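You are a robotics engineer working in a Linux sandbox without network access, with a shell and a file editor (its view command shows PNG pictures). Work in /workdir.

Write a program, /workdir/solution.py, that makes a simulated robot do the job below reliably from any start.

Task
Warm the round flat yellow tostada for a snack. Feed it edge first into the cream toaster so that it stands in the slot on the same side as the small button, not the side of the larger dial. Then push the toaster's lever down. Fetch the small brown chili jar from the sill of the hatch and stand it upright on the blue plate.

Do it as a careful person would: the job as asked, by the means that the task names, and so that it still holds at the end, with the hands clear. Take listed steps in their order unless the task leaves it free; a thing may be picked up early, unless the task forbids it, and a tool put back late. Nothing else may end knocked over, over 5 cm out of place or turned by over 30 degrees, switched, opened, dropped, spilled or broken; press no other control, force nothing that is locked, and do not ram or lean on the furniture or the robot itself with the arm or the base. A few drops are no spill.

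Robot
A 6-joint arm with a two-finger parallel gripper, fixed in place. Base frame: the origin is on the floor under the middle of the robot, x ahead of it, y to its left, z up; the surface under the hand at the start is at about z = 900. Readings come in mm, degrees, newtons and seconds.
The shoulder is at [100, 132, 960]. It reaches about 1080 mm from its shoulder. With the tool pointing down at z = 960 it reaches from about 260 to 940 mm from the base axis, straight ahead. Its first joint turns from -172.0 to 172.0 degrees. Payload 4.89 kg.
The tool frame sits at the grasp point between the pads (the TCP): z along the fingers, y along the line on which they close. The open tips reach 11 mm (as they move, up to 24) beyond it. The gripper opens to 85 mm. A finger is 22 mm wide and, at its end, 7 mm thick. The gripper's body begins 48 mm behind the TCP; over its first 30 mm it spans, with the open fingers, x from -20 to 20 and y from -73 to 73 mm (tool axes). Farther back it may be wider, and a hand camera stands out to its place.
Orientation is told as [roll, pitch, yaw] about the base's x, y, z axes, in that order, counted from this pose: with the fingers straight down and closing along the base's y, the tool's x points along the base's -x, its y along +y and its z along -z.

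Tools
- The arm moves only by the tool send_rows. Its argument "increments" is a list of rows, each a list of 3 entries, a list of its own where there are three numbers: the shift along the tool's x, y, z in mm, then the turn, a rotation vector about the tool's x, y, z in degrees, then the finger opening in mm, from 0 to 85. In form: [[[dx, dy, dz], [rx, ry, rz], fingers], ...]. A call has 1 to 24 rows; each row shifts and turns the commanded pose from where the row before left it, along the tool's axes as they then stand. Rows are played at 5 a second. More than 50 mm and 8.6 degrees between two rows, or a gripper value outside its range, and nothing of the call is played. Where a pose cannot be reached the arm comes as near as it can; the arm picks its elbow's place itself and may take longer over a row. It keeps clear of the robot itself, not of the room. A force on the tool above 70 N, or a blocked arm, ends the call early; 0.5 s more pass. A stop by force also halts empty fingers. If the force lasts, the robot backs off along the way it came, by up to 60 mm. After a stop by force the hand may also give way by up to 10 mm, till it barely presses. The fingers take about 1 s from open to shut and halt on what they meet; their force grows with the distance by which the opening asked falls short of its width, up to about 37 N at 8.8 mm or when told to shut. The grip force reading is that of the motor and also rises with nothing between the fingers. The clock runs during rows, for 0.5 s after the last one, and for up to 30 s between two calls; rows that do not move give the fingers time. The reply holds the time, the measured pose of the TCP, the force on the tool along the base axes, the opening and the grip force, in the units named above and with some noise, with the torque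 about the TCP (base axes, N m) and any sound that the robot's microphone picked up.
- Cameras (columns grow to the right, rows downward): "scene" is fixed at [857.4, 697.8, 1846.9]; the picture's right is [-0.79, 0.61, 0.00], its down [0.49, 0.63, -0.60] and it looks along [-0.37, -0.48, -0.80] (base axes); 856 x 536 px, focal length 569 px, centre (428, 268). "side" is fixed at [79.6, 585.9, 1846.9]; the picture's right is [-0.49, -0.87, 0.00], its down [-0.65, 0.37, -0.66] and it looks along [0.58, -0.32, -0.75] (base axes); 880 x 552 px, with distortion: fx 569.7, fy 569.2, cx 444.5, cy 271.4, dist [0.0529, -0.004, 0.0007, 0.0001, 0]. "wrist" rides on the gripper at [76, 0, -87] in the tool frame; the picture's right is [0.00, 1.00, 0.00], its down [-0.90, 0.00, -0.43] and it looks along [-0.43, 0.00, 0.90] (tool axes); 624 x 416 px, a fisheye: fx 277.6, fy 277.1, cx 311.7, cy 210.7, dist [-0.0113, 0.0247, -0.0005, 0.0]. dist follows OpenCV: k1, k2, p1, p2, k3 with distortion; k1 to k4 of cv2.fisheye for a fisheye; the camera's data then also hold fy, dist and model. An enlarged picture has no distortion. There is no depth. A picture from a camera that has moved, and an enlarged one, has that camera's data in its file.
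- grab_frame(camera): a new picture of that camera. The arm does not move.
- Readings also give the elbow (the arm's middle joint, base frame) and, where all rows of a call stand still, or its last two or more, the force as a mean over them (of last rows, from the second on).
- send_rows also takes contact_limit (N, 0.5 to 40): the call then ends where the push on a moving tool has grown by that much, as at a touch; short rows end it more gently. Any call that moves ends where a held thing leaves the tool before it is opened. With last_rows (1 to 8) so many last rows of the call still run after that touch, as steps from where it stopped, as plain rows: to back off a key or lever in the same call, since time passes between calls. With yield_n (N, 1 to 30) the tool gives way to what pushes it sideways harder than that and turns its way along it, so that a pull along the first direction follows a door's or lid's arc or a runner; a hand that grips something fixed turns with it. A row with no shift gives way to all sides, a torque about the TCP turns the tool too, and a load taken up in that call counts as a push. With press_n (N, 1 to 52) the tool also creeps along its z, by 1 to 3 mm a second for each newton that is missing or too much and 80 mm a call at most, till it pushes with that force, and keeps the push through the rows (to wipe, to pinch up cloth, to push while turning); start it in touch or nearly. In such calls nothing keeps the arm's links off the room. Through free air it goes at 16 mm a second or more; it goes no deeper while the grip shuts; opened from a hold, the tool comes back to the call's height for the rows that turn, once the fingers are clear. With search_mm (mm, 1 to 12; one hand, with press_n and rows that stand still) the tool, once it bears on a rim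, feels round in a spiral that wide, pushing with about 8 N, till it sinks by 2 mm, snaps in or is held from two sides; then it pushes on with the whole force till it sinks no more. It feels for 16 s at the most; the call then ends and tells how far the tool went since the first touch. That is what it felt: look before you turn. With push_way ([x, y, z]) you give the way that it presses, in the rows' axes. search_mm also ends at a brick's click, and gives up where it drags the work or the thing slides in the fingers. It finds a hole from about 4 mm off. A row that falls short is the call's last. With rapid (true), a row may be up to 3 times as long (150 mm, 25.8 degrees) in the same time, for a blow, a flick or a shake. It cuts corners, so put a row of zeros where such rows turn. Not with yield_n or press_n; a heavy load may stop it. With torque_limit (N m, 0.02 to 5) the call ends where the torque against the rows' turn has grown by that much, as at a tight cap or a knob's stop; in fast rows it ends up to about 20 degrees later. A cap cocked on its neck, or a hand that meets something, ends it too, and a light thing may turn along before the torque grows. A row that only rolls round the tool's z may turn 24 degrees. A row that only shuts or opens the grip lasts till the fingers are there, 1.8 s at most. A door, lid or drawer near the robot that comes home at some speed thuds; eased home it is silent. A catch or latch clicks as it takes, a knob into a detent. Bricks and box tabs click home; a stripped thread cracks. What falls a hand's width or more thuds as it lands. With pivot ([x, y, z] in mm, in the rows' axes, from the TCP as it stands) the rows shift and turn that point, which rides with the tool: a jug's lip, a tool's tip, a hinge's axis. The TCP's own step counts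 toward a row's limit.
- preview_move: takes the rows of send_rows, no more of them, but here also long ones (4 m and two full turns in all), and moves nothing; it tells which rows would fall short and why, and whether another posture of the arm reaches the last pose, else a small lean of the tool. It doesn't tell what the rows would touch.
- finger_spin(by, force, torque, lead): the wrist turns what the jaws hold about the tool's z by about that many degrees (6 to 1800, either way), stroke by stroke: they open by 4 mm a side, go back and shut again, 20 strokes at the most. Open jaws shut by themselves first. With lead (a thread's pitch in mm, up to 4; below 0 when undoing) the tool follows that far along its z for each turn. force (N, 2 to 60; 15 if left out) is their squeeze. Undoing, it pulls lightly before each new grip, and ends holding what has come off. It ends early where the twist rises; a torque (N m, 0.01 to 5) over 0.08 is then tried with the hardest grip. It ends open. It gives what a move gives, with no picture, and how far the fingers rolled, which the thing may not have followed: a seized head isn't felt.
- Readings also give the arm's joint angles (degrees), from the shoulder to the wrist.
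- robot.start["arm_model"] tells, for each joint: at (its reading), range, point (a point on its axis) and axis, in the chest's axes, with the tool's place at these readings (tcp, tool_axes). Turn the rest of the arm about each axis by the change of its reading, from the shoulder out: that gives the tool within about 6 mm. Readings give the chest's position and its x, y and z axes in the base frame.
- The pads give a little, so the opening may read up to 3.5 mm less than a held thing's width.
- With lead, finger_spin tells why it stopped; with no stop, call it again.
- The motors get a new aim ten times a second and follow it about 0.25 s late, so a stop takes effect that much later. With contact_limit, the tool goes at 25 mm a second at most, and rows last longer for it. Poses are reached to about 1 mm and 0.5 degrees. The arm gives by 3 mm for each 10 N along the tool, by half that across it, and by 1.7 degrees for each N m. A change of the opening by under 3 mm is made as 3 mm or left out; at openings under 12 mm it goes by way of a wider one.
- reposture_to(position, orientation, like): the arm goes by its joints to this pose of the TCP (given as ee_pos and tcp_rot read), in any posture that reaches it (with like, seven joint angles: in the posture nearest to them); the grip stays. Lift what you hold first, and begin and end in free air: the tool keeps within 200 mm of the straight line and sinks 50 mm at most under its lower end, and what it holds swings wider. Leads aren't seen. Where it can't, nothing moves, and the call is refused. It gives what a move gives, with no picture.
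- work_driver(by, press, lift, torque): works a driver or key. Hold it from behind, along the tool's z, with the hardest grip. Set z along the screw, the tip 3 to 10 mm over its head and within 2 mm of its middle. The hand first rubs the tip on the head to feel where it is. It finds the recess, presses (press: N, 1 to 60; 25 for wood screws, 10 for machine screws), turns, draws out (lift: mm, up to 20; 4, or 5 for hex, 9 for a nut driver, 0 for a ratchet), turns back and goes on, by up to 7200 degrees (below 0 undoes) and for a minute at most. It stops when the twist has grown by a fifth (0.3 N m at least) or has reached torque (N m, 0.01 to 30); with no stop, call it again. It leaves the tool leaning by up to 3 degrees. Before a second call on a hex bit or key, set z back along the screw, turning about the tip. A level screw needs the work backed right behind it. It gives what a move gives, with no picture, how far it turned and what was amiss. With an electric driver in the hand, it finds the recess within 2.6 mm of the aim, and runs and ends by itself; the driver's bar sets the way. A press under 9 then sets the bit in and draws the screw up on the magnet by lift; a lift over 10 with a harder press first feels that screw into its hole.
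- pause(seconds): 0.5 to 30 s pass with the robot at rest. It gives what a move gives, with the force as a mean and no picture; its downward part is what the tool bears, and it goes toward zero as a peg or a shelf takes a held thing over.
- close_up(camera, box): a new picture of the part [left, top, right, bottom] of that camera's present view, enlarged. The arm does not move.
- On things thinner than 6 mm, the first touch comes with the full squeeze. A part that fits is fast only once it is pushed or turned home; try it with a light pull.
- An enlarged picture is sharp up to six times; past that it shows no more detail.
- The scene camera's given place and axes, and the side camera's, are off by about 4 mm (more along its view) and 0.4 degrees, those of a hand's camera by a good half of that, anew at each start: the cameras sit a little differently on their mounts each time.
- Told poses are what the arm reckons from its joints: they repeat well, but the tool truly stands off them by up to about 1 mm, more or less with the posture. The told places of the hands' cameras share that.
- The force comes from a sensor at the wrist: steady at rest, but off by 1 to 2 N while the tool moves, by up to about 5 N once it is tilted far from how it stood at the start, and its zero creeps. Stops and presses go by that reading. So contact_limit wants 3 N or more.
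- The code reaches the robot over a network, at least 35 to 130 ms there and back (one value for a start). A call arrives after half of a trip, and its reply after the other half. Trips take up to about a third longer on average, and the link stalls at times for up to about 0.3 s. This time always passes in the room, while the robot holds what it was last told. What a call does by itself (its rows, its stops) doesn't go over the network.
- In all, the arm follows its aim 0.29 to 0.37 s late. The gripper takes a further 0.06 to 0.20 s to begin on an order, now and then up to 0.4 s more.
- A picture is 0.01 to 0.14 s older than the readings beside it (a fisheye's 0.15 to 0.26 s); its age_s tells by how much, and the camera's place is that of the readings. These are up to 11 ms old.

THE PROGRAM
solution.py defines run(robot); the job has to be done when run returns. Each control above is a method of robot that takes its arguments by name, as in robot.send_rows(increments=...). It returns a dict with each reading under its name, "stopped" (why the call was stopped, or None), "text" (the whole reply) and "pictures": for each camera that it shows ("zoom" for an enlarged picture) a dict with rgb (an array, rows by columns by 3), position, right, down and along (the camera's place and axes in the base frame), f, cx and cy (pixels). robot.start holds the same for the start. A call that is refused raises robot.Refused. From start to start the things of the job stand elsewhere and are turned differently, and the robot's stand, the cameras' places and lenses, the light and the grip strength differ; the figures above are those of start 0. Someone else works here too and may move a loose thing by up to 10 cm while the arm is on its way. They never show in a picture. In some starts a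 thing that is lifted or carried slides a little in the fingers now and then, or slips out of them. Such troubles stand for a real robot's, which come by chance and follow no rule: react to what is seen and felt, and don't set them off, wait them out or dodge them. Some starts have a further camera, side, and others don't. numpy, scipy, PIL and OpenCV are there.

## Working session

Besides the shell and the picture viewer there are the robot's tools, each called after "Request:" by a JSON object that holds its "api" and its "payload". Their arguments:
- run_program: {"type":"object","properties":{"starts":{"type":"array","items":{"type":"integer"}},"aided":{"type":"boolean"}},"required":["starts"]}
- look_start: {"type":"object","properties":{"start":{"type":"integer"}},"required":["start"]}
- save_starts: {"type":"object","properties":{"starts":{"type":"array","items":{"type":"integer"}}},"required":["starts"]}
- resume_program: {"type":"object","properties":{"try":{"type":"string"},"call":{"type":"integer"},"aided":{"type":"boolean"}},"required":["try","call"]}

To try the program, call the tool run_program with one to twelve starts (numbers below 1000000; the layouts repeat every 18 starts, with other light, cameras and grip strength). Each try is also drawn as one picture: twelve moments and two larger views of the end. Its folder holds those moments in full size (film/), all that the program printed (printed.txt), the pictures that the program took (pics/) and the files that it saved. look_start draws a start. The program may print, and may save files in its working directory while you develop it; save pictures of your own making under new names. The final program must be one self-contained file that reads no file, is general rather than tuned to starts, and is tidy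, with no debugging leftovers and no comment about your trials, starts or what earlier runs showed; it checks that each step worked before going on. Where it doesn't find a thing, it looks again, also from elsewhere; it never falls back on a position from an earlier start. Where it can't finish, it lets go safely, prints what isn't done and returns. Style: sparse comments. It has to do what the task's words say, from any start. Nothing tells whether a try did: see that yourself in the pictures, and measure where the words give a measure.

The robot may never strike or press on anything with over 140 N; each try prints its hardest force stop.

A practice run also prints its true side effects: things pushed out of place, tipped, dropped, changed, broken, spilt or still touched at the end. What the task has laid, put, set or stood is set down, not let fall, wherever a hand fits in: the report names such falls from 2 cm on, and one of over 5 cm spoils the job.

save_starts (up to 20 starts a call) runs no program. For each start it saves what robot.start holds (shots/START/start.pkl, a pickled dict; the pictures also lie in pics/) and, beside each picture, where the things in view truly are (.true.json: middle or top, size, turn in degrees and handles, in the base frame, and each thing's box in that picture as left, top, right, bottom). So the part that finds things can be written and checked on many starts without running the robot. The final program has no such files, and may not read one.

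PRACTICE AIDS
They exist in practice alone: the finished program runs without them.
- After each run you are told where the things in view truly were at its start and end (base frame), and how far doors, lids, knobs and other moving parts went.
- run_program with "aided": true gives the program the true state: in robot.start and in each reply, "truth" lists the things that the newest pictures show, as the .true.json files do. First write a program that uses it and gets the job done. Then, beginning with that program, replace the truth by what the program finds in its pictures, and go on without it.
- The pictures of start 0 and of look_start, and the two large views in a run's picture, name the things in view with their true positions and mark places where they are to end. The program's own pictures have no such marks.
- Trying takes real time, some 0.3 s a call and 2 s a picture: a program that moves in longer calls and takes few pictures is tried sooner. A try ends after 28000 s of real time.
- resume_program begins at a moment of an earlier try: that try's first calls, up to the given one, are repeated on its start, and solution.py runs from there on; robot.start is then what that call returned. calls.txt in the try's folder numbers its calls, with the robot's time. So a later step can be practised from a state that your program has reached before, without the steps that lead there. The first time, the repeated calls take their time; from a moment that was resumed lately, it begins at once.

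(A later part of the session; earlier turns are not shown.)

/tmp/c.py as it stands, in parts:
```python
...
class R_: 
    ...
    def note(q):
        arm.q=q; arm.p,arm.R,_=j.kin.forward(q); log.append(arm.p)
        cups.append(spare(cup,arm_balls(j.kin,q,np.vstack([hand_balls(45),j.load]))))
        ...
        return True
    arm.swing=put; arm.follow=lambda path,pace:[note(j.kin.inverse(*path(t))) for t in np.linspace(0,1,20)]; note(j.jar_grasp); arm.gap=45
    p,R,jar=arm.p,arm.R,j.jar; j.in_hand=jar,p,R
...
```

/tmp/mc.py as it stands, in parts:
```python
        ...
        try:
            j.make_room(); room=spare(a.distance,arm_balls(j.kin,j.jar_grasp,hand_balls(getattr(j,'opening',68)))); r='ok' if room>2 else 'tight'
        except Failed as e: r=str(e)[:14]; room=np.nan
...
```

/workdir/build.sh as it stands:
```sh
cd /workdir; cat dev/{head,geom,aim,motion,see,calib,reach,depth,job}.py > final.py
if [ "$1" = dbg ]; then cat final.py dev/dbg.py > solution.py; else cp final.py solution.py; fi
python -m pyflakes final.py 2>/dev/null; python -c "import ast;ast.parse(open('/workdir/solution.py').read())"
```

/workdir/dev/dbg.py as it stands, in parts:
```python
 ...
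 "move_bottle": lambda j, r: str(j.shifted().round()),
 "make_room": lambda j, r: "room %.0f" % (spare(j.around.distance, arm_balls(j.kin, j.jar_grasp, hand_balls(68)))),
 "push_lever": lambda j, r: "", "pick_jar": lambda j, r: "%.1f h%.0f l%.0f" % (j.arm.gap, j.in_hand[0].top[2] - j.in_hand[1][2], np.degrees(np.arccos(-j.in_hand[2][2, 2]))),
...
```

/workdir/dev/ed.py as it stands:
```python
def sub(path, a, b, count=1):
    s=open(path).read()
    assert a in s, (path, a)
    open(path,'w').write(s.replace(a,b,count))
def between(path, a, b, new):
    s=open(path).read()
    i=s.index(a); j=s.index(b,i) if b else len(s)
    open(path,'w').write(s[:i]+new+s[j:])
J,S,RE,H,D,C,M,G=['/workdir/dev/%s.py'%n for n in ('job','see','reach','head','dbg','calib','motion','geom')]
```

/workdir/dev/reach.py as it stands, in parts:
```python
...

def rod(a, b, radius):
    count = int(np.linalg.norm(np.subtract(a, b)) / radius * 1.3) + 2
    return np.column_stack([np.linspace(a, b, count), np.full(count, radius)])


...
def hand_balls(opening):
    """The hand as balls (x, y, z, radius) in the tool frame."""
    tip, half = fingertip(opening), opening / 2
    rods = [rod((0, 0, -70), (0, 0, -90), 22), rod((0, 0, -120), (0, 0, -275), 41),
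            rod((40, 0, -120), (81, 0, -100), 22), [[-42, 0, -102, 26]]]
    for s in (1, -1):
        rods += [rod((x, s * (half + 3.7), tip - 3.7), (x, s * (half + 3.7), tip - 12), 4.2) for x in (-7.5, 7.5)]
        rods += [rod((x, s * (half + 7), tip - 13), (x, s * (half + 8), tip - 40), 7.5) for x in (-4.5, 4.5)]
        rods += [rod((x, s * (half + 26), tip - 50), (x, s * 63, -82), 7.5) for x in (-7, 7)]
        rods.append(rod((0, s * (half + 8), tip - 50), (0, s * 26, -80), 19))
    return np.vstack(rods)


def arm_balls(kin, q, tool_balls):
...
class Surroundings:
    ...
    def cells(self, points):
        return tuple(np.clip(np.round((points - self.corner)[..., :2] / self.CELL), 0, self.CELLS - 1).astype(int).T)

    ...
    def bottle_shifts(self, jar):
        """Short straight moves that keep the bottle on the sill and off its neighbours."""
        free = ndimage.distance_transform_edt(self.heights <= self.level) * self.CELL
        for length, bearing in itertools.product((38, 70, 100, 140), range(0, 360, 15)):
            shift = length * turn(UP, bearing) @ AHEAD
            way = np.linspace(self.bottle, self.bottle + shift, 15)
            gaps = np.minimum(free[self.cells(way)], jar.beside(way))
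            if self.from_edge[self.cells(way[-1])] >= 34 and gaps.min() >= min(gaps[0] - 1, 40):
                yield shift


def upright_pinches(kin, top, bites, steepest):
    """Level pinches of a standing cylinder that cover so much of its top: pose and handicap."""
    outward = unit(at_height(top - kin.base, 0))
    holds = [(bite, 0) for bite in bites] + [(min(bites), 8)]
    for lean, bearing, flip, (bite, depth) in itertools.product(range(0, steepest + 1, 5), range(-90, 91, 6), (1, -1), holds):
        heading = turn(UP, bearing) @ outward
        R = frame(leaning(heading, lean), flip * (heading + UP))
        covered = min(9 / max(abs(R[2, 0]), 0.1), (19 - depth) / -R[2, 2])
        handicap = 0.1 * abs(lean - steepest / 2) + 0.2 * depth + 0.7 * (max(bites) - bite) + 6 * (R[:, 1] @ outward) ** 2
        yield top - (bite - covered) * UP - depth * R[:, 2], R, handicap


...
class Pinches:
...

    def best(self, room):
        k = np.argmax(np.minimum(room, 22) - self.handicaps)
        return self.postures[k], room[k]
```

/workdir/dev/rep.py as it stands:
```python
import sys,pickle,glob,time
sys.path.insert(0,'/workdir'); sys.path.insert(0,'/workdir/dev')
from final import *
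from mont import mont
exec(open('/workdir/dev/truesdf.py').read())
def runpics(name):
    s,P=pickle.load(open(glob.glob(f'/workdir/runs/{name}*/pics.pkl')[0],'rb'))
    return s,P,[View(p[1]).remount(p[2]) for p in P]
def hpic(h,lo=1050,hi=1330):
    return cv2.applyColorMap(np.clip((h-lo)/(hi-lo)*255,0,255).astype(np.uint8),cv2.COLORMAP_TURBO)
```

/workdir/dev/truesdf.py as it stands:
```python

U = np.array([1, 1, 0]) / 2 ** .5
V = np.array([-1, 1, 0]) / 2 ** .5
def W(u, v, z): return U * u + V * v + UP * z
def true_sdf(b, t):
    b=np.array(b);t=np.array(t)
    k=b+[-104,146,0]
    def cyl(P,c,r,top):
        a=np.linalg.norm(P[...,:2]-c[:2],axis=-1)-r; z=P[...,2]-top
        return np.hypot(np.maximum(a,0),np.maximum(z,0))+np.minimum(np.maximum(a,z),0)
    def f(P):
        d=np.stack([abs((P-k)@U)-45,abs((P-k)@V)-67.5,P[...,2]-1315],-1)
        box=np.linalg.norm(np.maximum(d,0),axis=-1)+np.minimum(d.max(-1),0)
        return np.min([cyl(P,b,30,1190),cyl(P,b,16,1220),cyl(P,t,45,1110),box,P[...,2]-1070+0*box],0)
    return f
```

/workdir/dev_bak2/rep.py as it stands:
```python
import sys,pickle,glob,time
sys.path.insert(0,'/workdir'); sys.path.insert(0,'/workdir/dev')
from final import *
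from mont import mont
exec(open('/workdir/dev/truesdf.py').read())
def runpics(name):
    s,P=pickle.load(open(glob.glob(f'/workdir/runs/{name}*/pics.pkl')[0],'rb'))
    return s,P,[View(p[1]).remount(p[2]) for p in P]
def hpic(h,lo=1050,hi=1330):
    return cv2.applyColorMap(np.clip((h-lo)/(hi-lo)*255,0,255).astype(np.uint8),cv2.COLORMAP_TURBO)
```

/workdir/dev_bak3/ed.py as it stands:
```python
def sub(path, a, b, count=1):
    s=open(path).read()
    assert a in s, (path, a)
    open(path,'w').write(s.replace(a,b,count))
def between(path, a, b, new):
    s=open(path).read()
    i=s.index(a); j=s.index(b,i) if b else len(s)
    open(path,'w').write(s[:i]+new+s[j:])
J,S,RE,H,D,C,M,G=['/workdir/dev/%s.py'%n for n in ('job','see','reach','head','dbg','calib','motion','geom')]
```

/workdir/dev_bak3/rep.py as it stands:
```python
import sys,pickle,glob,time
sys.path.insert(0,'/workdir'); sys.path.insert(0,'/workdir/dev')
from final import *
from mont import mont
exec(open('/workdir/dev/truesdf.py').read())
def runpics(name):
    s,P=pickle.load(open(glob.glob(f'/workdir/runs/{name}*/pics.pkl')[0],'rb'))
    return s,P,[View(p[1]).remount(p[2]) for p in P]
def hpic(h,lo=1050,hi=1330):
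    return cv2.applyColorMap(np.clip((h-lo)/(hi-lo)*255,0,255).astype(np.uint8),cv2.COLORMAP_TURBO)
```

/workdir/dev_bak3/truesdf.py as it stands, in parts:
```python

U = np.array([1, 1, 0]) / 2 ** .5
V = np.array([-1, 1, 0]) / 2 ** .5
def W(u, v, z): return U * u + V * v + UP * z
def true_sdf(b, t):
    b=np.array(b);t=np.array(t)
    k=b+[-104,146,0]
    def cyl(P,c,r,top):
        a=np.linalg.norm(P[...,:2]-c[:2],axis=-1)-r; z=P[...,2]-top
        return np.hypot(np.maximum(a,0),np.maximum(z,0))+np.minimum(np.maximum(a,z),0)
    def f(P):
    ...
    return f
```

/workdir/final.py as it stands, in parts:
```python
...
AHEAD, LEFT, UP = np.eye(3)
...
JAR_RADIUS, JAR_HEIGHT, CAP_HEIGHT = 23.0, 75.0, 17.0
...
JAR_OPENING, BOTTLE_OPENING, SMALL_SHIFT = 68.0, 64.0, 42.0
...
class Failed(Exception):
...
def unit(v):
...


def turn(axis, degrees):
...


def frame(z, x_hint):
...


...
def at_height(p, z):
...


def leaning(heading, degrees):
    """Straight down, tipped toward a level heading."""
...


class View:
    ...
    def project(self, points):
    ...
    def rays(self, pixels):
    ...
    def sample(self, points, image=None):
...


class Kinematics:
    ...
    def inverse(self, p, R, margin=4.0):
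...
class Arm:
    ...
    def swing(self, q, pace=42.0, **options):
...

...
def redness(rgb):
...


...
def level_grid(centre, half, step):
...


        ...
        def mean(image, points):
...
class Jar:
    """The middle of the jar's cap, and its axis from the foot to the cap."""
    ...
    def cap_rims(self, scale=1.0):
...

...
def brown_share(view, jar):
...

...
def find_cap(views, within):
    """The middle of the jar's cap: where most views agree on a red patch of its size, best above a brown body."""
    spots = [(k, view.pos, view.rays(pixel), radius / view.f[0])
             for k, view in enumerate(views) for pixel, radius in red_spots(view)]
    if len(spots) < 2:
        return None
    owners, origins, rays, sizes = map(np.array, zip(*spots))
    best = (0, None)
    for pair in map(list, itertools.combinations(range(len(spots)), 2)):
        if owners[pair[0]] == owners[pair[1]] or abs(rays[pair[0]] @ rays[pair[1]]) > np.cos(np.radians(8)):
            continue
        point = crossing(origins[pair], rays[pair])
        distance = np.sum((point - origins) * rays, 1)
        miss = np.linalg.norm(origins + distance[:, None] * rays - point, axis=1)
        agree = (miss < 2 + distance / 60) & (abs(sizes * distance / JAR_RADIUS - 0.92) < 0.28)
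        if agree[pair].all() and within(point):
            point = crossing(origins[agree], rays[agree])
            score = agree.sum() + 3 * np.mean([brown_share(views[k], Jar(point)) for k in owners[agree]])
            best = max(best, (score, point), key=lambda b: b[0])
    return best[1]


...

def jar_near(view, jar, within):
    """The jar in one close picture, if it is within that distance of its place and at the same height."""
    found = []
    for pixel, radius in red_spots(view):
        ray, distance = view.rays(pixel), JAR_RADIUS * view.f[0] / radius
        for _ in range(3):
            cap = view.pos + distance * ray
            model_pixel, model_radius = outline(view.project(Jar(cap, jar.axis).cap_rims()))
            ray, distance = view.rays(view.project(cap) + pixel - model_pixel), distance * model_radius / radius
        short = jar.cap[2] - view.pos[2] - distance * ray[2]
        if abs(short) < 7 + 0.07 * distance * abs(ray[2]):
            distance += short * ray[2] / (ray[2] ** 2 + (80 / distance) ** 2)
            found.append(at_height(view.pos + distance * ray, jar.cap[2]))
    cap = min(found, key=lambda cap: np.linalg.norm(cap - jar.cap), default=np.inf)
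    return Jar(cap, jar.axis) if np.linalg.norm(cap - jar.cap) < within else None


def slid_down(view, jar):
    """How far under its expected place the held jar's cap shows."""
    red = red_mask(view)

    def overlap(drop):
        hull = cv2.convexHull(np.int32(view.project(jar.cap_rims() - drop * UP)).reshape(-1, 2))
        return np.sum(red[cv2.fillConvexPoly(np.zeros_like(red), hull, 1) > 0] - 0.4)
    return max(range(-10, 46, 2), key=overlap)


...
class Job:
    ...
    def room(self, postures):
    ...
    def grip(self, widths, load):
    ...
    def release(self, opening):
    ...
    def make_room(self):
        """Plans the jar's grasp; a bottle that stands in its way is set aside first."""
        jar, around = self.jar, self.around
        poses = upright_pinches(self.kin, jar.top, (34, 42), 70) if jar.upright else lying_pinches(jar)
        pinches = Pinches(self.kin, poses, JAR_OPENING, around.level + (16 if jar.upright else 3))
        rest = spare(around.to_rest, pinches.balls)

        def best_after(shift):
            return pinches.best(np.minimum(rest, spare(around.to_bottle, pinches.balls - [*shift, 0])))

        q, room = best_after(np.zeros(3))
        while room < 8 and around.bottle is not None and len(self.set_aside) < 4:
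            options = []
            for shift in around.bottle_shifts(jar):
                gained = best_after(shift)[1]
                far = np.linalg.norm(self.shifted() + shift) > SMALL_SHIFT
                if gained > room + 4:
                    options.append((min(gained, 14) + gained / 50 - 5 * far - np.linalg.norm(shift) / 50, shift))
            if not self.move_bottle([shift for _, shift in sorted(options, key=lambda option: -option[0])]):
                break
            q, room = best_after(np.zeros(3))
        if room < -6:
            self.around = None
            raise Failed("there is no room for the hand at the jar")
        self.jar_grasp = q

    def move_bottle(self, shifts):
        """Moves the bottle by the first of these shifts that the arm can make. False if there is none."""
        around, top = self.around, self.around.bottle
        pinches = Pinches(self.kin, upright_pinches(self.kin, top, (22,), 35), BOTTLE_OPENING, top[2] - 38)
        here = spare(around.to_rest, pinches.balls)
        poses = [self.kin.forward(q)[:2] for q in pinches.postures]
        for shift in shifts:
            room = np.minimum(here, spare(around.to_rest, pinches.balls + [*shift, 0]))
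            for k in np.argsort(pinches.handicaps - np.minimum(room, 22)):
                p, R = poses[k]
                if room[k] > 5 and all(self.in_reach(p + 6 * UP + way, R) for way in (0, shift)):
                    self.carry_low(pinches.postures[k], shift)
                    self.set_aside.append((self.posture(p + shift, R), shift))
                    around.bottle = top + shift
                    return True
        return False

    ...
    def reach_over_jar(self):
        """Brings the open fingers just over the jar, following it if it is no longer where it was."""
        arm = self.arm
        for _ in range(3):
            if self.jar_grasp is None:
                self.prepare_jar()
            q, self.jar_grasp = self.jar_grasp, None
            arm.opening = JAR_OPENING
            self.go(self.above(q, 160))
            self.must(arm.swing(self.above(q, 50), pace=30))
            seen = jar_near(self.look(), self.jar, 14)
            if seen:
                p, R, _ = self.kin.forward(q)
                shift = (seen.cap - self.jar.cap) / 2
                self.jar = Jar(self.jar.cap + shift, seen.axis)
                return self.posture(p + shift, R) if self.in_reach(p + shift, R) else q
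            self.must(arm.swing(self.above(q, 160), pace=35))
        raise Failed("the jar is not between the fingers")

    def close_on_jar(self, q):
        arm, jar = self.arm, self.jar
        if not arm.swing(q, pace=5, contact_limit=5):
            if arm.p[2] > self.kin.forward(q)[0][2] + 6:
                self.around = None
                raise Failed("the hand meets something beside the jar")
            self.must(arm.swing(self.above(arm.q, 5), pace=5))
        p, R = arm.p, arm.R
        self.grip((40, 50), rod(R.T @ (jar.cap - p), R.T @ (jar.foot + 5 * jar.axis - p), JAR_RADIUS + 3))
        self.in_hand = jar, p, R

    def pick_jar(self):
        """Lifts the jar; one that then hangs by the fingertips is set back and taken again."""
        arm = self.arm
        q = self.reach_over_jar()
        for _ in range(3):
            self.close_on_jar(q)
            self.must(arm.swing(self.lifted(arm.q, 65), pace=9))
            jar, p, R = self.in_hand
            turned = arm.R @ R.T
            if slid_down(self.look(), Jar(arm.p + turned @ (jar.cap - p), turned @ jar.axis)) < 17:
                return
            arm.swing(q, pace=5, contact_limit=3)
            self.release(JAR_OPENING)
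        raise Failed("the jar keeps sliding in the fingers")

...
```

```bash
cd /workdir && cat > /tmp/jn.py <<'E'
def fit_cap(view, red, jar, shifts):
    """The shift of the jar for which the outline of its cap best parts red from other colours, and how well."""
    hull = cv2.convexHull(np.float32(view.project(jar.cap_rims())).reshape(-1, 2))[:, 0]
    hull = np.vstack([hull, hull[:1]])
    run = np.cumsum(np.linalg.norm(np.diff(hull, axis=0, prepend=hull[:1]), axis=1))
    pixels = np.column_stack([np.interp(np.linspace(0, run[-1], 40, endpoint=False), run, column) for column in hull.T])
    distance = np.linalg.norm(jar.cap - view.pos)
    spokes = view.pos + distance * view.rays(pixels) - jar.cap
    step = unit(spokes) * (1.2 + distance / 200)
    inside, outside = (view.sample(jar.cap + shifts[:, None] + spokes + way * step, red) for way in (-1, 1))
    scores = np.mean(np.tanh((inside - outside) / 0.4), axis=1) - (shifts[:, 2] / 25) ** 2
    return scores.max(), shifts[scores.argmax()]


def jar_near2(view, jar, within):
    """The jar in one picture, if it is within that distance of its place and at the same height."""
    red = np.clip(redness(cv2.GaussianBlur(view.rgb, (0, 0), 1.0)), 0.1, 0.8)
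    level = level_grid(np.zeros(3), within + 6, 2 + within / 100).reshape(-1, 3)
    coarse = np.vstack([level + dz * UP for dz in ((-4, 0, 4) if within < 40 else (0,))])
    _, shift = fit_cap(view, red, jar, coarse)
    fine = np.array(list(itertools.product(np.arange(-6, 6.1, 1), np.arange(-6, 6.1, 1), range(-6, 7, 2))))
    jar2 = Jar(jar.cap + at_height(shift, 0), jar.axis)
    score, more = fit_cap(view, red, jar2, fine)
    return score, jar2.cap + more
E
cat > /tmp/a.py <<'E'
exec(open('/workdir/dev/rep.py').read()); exec(open('/tmp/jn.py').read())
rng=np.random.default_rng(0); rows={'hover':[],'down':[],'end':[]}; T=0
for name in sorted(glob.glob('/workdir/runs/0[12][469015]*/pics.pkl')):
    name=name.split('/')[-2]
    if name[:3] not in ('014','016','019','020') : continue
    s,P,W=runpics(name)
    for i,p in enumerate(P):
        tr=p[5].get('chili jar')
        if not tr or tr.get('tilt',0)>10: continue
        c=np.array(tr['centre'],float)+29*UP; d=np.linalg.norm(W[i].pos-c)
        kind='hover' if p[0][-1:]==['pick_jar'] and 100<d<200 and 1130<c[2]<1140 else 'down' if p[0][-1:]==['survey'] and i%5==0 and c[2]>1130 and d<480 else 'end' if i==len(P)-1 and c[2]<1000 else None
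        if not kind: continue
        within={'hover':14,'down':140,'end':30}[kind]
        off=turn(UP,rng.uniform(0,360))@AHEAD*within*0.6+rng.normal(0,1.5)*UP
        t=time.time(); sc,cap=jar_near2(W[i],Jar(c+off),within); T=max(T,time.time()-t)
        old=jar_near(W[i],Jar(c+off),within)
        far=turn(UP,rng.uniform(0,360))@AHEAD*(within*2+rng.uniform(25,60))
        s2,c2=jar_near2(W[i],Jar(c+far),within)
        rows[kind].append((sc,np.linalg.norm((cap-c)[:2]),np.linalg.norm((old.cap-c)[:2]) if old else np.nan,s2))
        if sc<0.45 or rows[kind][-1][1]>5: print(name,i,kind,np.round(rows[kind][-1],2))
for k,r in rows.items():
    r=np.array(r); print(k,len(r),'score',np.percentile(r[:,0],[0,10,50]).round(2),'err',np.percentile(r[:,1],[50,90,100]).round(1),'old',np.nanpercentile(r[:,2],[50,90,100]).round(1),np.isnan(r[:,2]).sum(),'neg',np.percentile(r[:,3],[50,90,100]).round(2))
print(T)
s,P,W=runpics('021_start69')
for i in (21,23,25): print(jar_near2(W[i],Jar(np.array([501,689,1136.])),14))
E
python3 /tmp/a.py
```

```text
014_start39 20 hover [0.92 6.72  nan 0.09]
014_start39 24 hover [ 0.89  6.71 10.52  0.07]
014_start39 33 hover [0.93 7.76  nan 0.15]
014_start39 35 hover [ 0.85  7.85 13.83  0.23]
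016_start48 23 end [0.94 5.75 5.71 0.02]
019_start55 21 hover [0.82 5.1  6.11 0.04]
019_start57 20 hover [0.88 5.06 5.23 0.08]
019_start58 20 hover [0.82 5.52 4.4  0.02]
020_start47 24 end [0.91 6.76 5.78 0.  ]
020_start55 21 hover [0.81 6.48 6.91 0.  ]
hover 47 score [0.81 0.82 0.9 ] err [2.3 5.9 7.9] old [ 3.   5.3 13.8] 3 neg [0.05 0.14 0.23]
down 18 score [0.87 0.88 0.92] err [1.7 2.9 4.2] old [1.7 2.8 3.8] 0 neg [0.05 0.16 0.29]
end 29 score [0.89 0.9  0.93] err [2.  4.4 6.8] old [1.7 4.2 5.8] 0 neg [0.   0.05 0.08]
0.052419185638427734
(np.float64(0.8584899197578431), array([ 501.26,  684.7 , 1134.  ]))
(np.float64(0.800165284729004), array([ 500.12,  687.98, 1134.  ]))
(np.float64(0.7947494874954224), array([ 501.12,  687.84, 1134.  ]))
```

```bash
cd /workdir && cat > /tmp/e.py <<'E'
exec(open('/workdir/dev/ed.py').read())
between(S,"def jar_near(view","def slid_down(",'''def fit_cap(view, jar, shifts):
    """How well the cap's outline parts red from other colours at the best of these shifts, and the jar shifted so."""
    hull = cv2.convexHull(np.float32(view.project(jar.cap_rims())).reshape(-1, 2))[:, 0]
    hull = np.vstack([hull, hull[:1]])
    run = np.cumsum(np.linalg.norm(np.diff(hull, axis=0, prepend=hull[:1]), axis=1))
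    pixels = np.column_stack([np.interp(np.arange(40) / 40 * run[-1], run, column) for column in hull.T])
    distance = np.linalg.norm(jar.cap - view.pos)
    rim = view.pos + distance * view.rays(pixels)
    step = unit(rim - jar.cap) * (1.2 + distance / 200)
    red = np.clip(redness(cv2.GaussianBlur(view.rgb, (0, 0), 1.0)), 0.1, 0.8)
    inside, outside = (view.sample(rim + way * step + shifts[:, None], red) for way in (-1, 1))
    scores = np.tanh((inside - outside) / 0.4).mean(1) - (shifts[:, 2] / 25) ** 2
    return scores.max(), Jar(jar.cap + at_height(shifts[scores.argmax()], 0), jar.axis)


def jar_near(view, jar, within):
    """The jar in one picture, if it is within that distance of its place and at the same height."""
    def shifts(half, step, heights):
        return np.vstack([level_grid(z * UP, half, step).reshape(-1, 3) for z in heights])
    _, seen = fit_cap(view, jar, shifts(within + 6, 2 + within / 70, (-4, 0, 4)))
    score, seen = fit_cap(view, seen, shifts(6, 1, range(-6, 7, 2)))
    return seen if score > (0.55 if jar.upright else 0.4) and np.linalg.norm(seen.cap - jar.cap) < within else None


''')
sub(S,'''        agree = (miss < 2 + distance / 60) & (abs(sizes * distance / JAR_RADIUS - 0.92) < 0.28)
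''','''        size = sizes * distance / JAR_RADIUS
        agree = (miss < 2 + distance / 60) & (size > 0.42) & (size < 1.2)
''')
sub(S,"score = agree.sum() + 3 * np.mean([brown_share(views[k], Jar(point)) for k in owners[agree]])",
'''poses = [Jar(point)] + [Jar(point, turn(UP, yaw) @ AHEAD) for yaw in range(0, 360, 45)]
            brown = max(np.mean([brown_share(views[k], jar) for k in owners[agree]]) for jar in poses)
            score = np.minimum(size[agree], 0.9).sum() + 3 * brown''')
sub(S,'where most views agree on a red patch of its size, best above a brown body.','where most views agree on a red patch of its size, best beside a brown body.')
between(RE,"def upright_pinches","    def best(self, room):",'''def upright_pinches(kin, top, bites, steepest, opening):
    """Level pinches of a standing cylinder that cover so much of its top: pose, opening and handicap."""
    outward = unit(at_height(top - kin.base, 0))
    holds = [(bite, 0) for bite in bites] + [(min(bites), 8)]
    for lean, bearing, flip, (bite, depth) in itertools.product(range(0, steepest + 1, 5), range(-90, 91, 6), (1, -1), holds):
        heading = turn(UP, bearing) @ outward
        R = frame(leaning(heading, lean), flip * (heading + UP))
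        covered = min(9 / max(abs(R[2, 0]), 0.1), (19 - depth) / -R[2, 2])
        handicap = 0.12 * abs(lean - 15) + 0.2 * depth + 0.7 * (max(bites) - bite) + 6 * (R[:, 1] @ outward) ** 2
        yield top - (bite - covered) * UP - depth * R[:, 2], R, opening, handicap


def lying_pinches(jar):
    """Pinches across a jar on its side. Those that lean toward its foot can stand it up at once."""
    slants = (0, 58), (0, JAR_OPENING), (20, 74), (-20, 74), (36, 85), (-36, 85)
    for (skew, opening), pitch, roll, flip, depth in itertools.product(
            slants, range(-60, 61, 10), range(-24, 25, 8), (1, -1), (3, 7, 12)):
        along = turn(UP, skew) @ jar.axis
        R = frame(turn(along, roll) @ leaning(-along, pitch), flip * along)
        at_once = pitch >= (20 if flip > 0 else 35)
        handicap = 0.1 * abs(roll) + 0.2 * abs(skew) + 0.7 * depth + 5 * (not at_once) + 7 * (opening < JAR_OPENING)
        yield jar.middle + 2 * jar.axis - depth * R[:, 2], R, opening, handicap


class Pinches:
    """Those pinches that are in reach and stay above a floor, with the space that the arm sweeps on the way."""

    def __init__(self, kin, poses, width, floor):
        found = []
        shut = hand_balls(width)
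        for p, R, opening, handicap in poses:
            q = kin.inverse(p, R)
            if q is None or q[2] < 10 or abs(q[4] - 90) > 65:
                continue
            balls = arm_balls(kin, q, hand_balls(opening))
            if min(np.min(balls[:, 2] - balls[:, 3]), np.min(p[2] + shut[:, :3] @ R[2] - shut[:, 3])) < floor:
                continue
            swept = Rotation.from_rotvec(np.outer([0, 2, 5, 9], turn(UP, q[0]) @ -LEFT), degrees=True).as_matrix()
            centres = kin.base + (balls[:, :3] - kin.base) @ swept.swapaxes(1, 2)
            sweep = np.column_stack([centres.reshape(-1, 3), np.tile(balls[:, 3], 4)]).astype(np.float32)
            found.append((q, opening, sweep, handicap + 0.3 * max(22 - q[2], 0) + abs(q[5]) / 200))
        if not found:
            raise Failed("it is out of reach")
        self.postures, self.openings, self.balls, self.handicaps = map(np.array, zip(*found))

''')
sub(RE,"return self.postures[k], room[k]","return (self.postures[k], float(self.openings[k])), room[k]")
sub(RE,'''def rod(a, b, radius):
    count = int(np.linalg.norm(np.subtract(a, b)) / radius * 1.3) + 2
''','''def rod(a, b, radius, count=0):
    count = count or int(np.linalg.norm(np.subtract(a, b)) / radius * 1.3) + 2
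''')
sub(RE,"(x, s * 63, -82), 7.5)","(x, s * 63, -82), 7.5, 11)")
sub(RE,"(0, s * 26, -80), 19))","(0, s * 26, -80), 19, 5))")
sub(RE,"            if self.from_edge[self.cells(way[-1])] >= 34 and gaps.min() >= min(gaps[0] - 1, 40):","            borne = self.from_edge[self.cells(way)]\n            if borne[-1] >= min(borne[0], 38) and gaps.min() >= min(gaps[0] - 1, 40):")
sub(J,"upright_pinches(self.kin, jar.top, (34, 42), 70)","upright_pinches(self.kin, jar.top, (34, 42), 70, JAR_OPENING)")
sub(J,"Pinches(self.kin, poses, JAR_OPENING,","Pinches(self.kin, poses, 2 * JAR_RADIUS,")
sub(J,"upright_pinches(self.kin, top, (22,), 35), BOTTLE_OPENING, top[2] - 38)","upright_pinches(self.kin, top, (22,), 35, BOTTLE_OPENING), 30, top[2] - 38)")
s=open(J).read().replace("q, room = best_after","grasp, room = best_after").replace("        self.jar_grasp = q\n","        self.jar_grasp = grasp\n"); open(J,'w').write(s)
sub(J,'''            q, self.jar_grasp = self.jar_grasp, None
            arm.opening = JAR_OPENING
''','''            (q, arm.opening), self.jar_grasp = self.jar_grasp, None
''')
sub(J,'''        q = self.reach_over_jar()
        for _ in range(3):''','''        q, opening = self.reach_over_jar(), arm.opening
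        for _ in range(3):''')
sub(J,'''            arm.swing(q, pace=5, contact_limit=3)
            self.release(JAR_OPENING)''','''            arm.swing(q, pace=5, contact_limit=3)
            self.release(opening)''')
sub(J,'''        p, R = arm.p, arm.R
        self.grip((40, 50),''','''        p, R = arm.p, arm.R
        if not jar.upright:
            # The closing pads turn a lying jar parallel to themselves.
            axis = unit(np.cross(R[:, 1], UP))
            axis *= np.sign(axis @ jar.axis)
            jar = Jar(jar.middle + (JAR_HEIGHT - CAP_HEIGHT) / 2 * axis, axis)
        self.grip((40, 50),''')
sub(D,"arm_balls(j.kin, j.jar_grasp, hand_balls(68))","arm_balls(j.kin, j.jar_grasp[0], hand_balls(j.jar_grasp[1]))")
for f in ('/tmp/mc.py','/tmp/c.py'):
    s=open(f).read().replace("j.jar_grasp,hand_balls(getattr(j,'opening',68))","j.jar_grasp[0],hand_balls(j.jar_grasp[1])").replace("note(j.jar_grasp)","note(j.jar_grasp[0])"); open(f,'w').write(s)
E
python3 /tmp/e.py; bash build.sh dbg; cp /tmp/mc.py dev/mc.py; cp /tmp/c.py dev/track.py; cp /tmp/clouds.pkl dev/clouds.pkl; (time python3 /tmp/mc.py 0 5 lie > /tmp/lie.txt) 2>&1 | grep real & python3 /tmp/mc.py 1 6 move > /tmp/move.txt; wait; cat /tmp/lie.txt /tmp/move.txt
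```

```text
real	2m17.128s
9 b(368,599) there is(434,678,173°)m1 rnan there is(446,676,177°)m0 rnan
11 b(369,638) tight(488,598,-70°)m1 r-2 there is(490,578,-57°)m1 rnan
12 b(368,619) there is(452,662,144°)m1 rnan
13 b(368,602) there is(484,589,-59°)m1 rnan there is(492,638,95°)m1 rnan there is(454,664,125°)m0 rnan there is(475,587,-75°)m1 rnan
14 b(368,597) it is ou(311,763,69°)m0 rnan
16 b(368,614) tight(464,664,165°)m1 r-0 there is(459,667,113°)m1 rnan
1 b(368,640) tight(485,562,-30°)m0 r1
3 b(313,695) there is(415,761,176°)m2 rnan there is(438,781,130°)m0 rnan
6 b(368,599) tight(493,568,-50°)m1 r-1
7 b(368,665) tight(428,725,9°)m1 r-2 there is(433,727,-43°)m0 rnan there is(452,753,17°)m1 rnan
Counter({'ok': 71, 'moves0': 46, 'moves1': 41, 'there is no ro': 13, 'tight': 5, 'moves2': 3, 'it is out of r': 1})
13 b(368,602) there is(480,693,92°)m0 rnan
5 b(368,615) there is(488,716,93°)m0 rnan
7 b(368,665) tight(452,727,-8°)m1 r1 tight(466,739,4°)m1 r2 there is(491,758,15°)m1 rnan
Counter({'ok': 103, 'moves0': 53, 'moves1': 49, 'moves2': 5, 'there is no ro': 3, 'tight': 2, 'moves3': 1})
```

```bash
cd /workdir && ls && wc -l dev/*.py solution.py && cat build.sh
```

```text
build.sh
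dev
dev_bak2
dev_bak3
final.py
m.png
pics
runs
shots
solution.py
start0
     8 dev/aim.py
    49 dev/calib.py
   150 dev/core.py
     2 dev/data.py
    72 dev/dbg.py
    66 dev/depth.py
     9 dev/ed.py
   145 dev/geom.py
    16 dev/handpic.py
    33 dev/head.py
   625 dev/job.py
    28 dev/mc.py
    18 dev/mont.py
    66 dev/motion.py
    67 dev/motion0.py
    49 dev/plan0.py
    18 dev/plan1.py
   180 dev/reach.py
    23 dev/rect.py
    10 dev/rep.py
    18 dev/resume.py
   286 dev/see.py
    68 dev/stereo.py
     9 dev/summ.py
    18 dev/summ2.py
    11 dev/synth.py
    11 dev/t2.py
    20 dev/t3.py
    41 dev/t4.py
    11 dev/t5.py
    10 dev/t_kin.py
    41 dev/track.py
    15 dev/truesdf.py
     6 dev/truths.py
    22 dev/x1.py
    81 dev/x2.py
    29 dev/x3.py
    35 dev/x4.py
    17 dev/x5.py
    45 dev/x6.py
    14 dev/xh.py
  1530 solution.py
  3972 total
cd /workdir; cat dev/{head,geom,aim,motion,see,calib,reach,depth,job}.py > final.py
if [ "$1" = dbg ]; then cat final.py dev/dbg.py > solution.py; else cp final.py solution.py; fi
python -m pyflakes final.py 2>/dev/null; python -c "import ast;ast.parse(open('/workdir/solution.py').read())"
```

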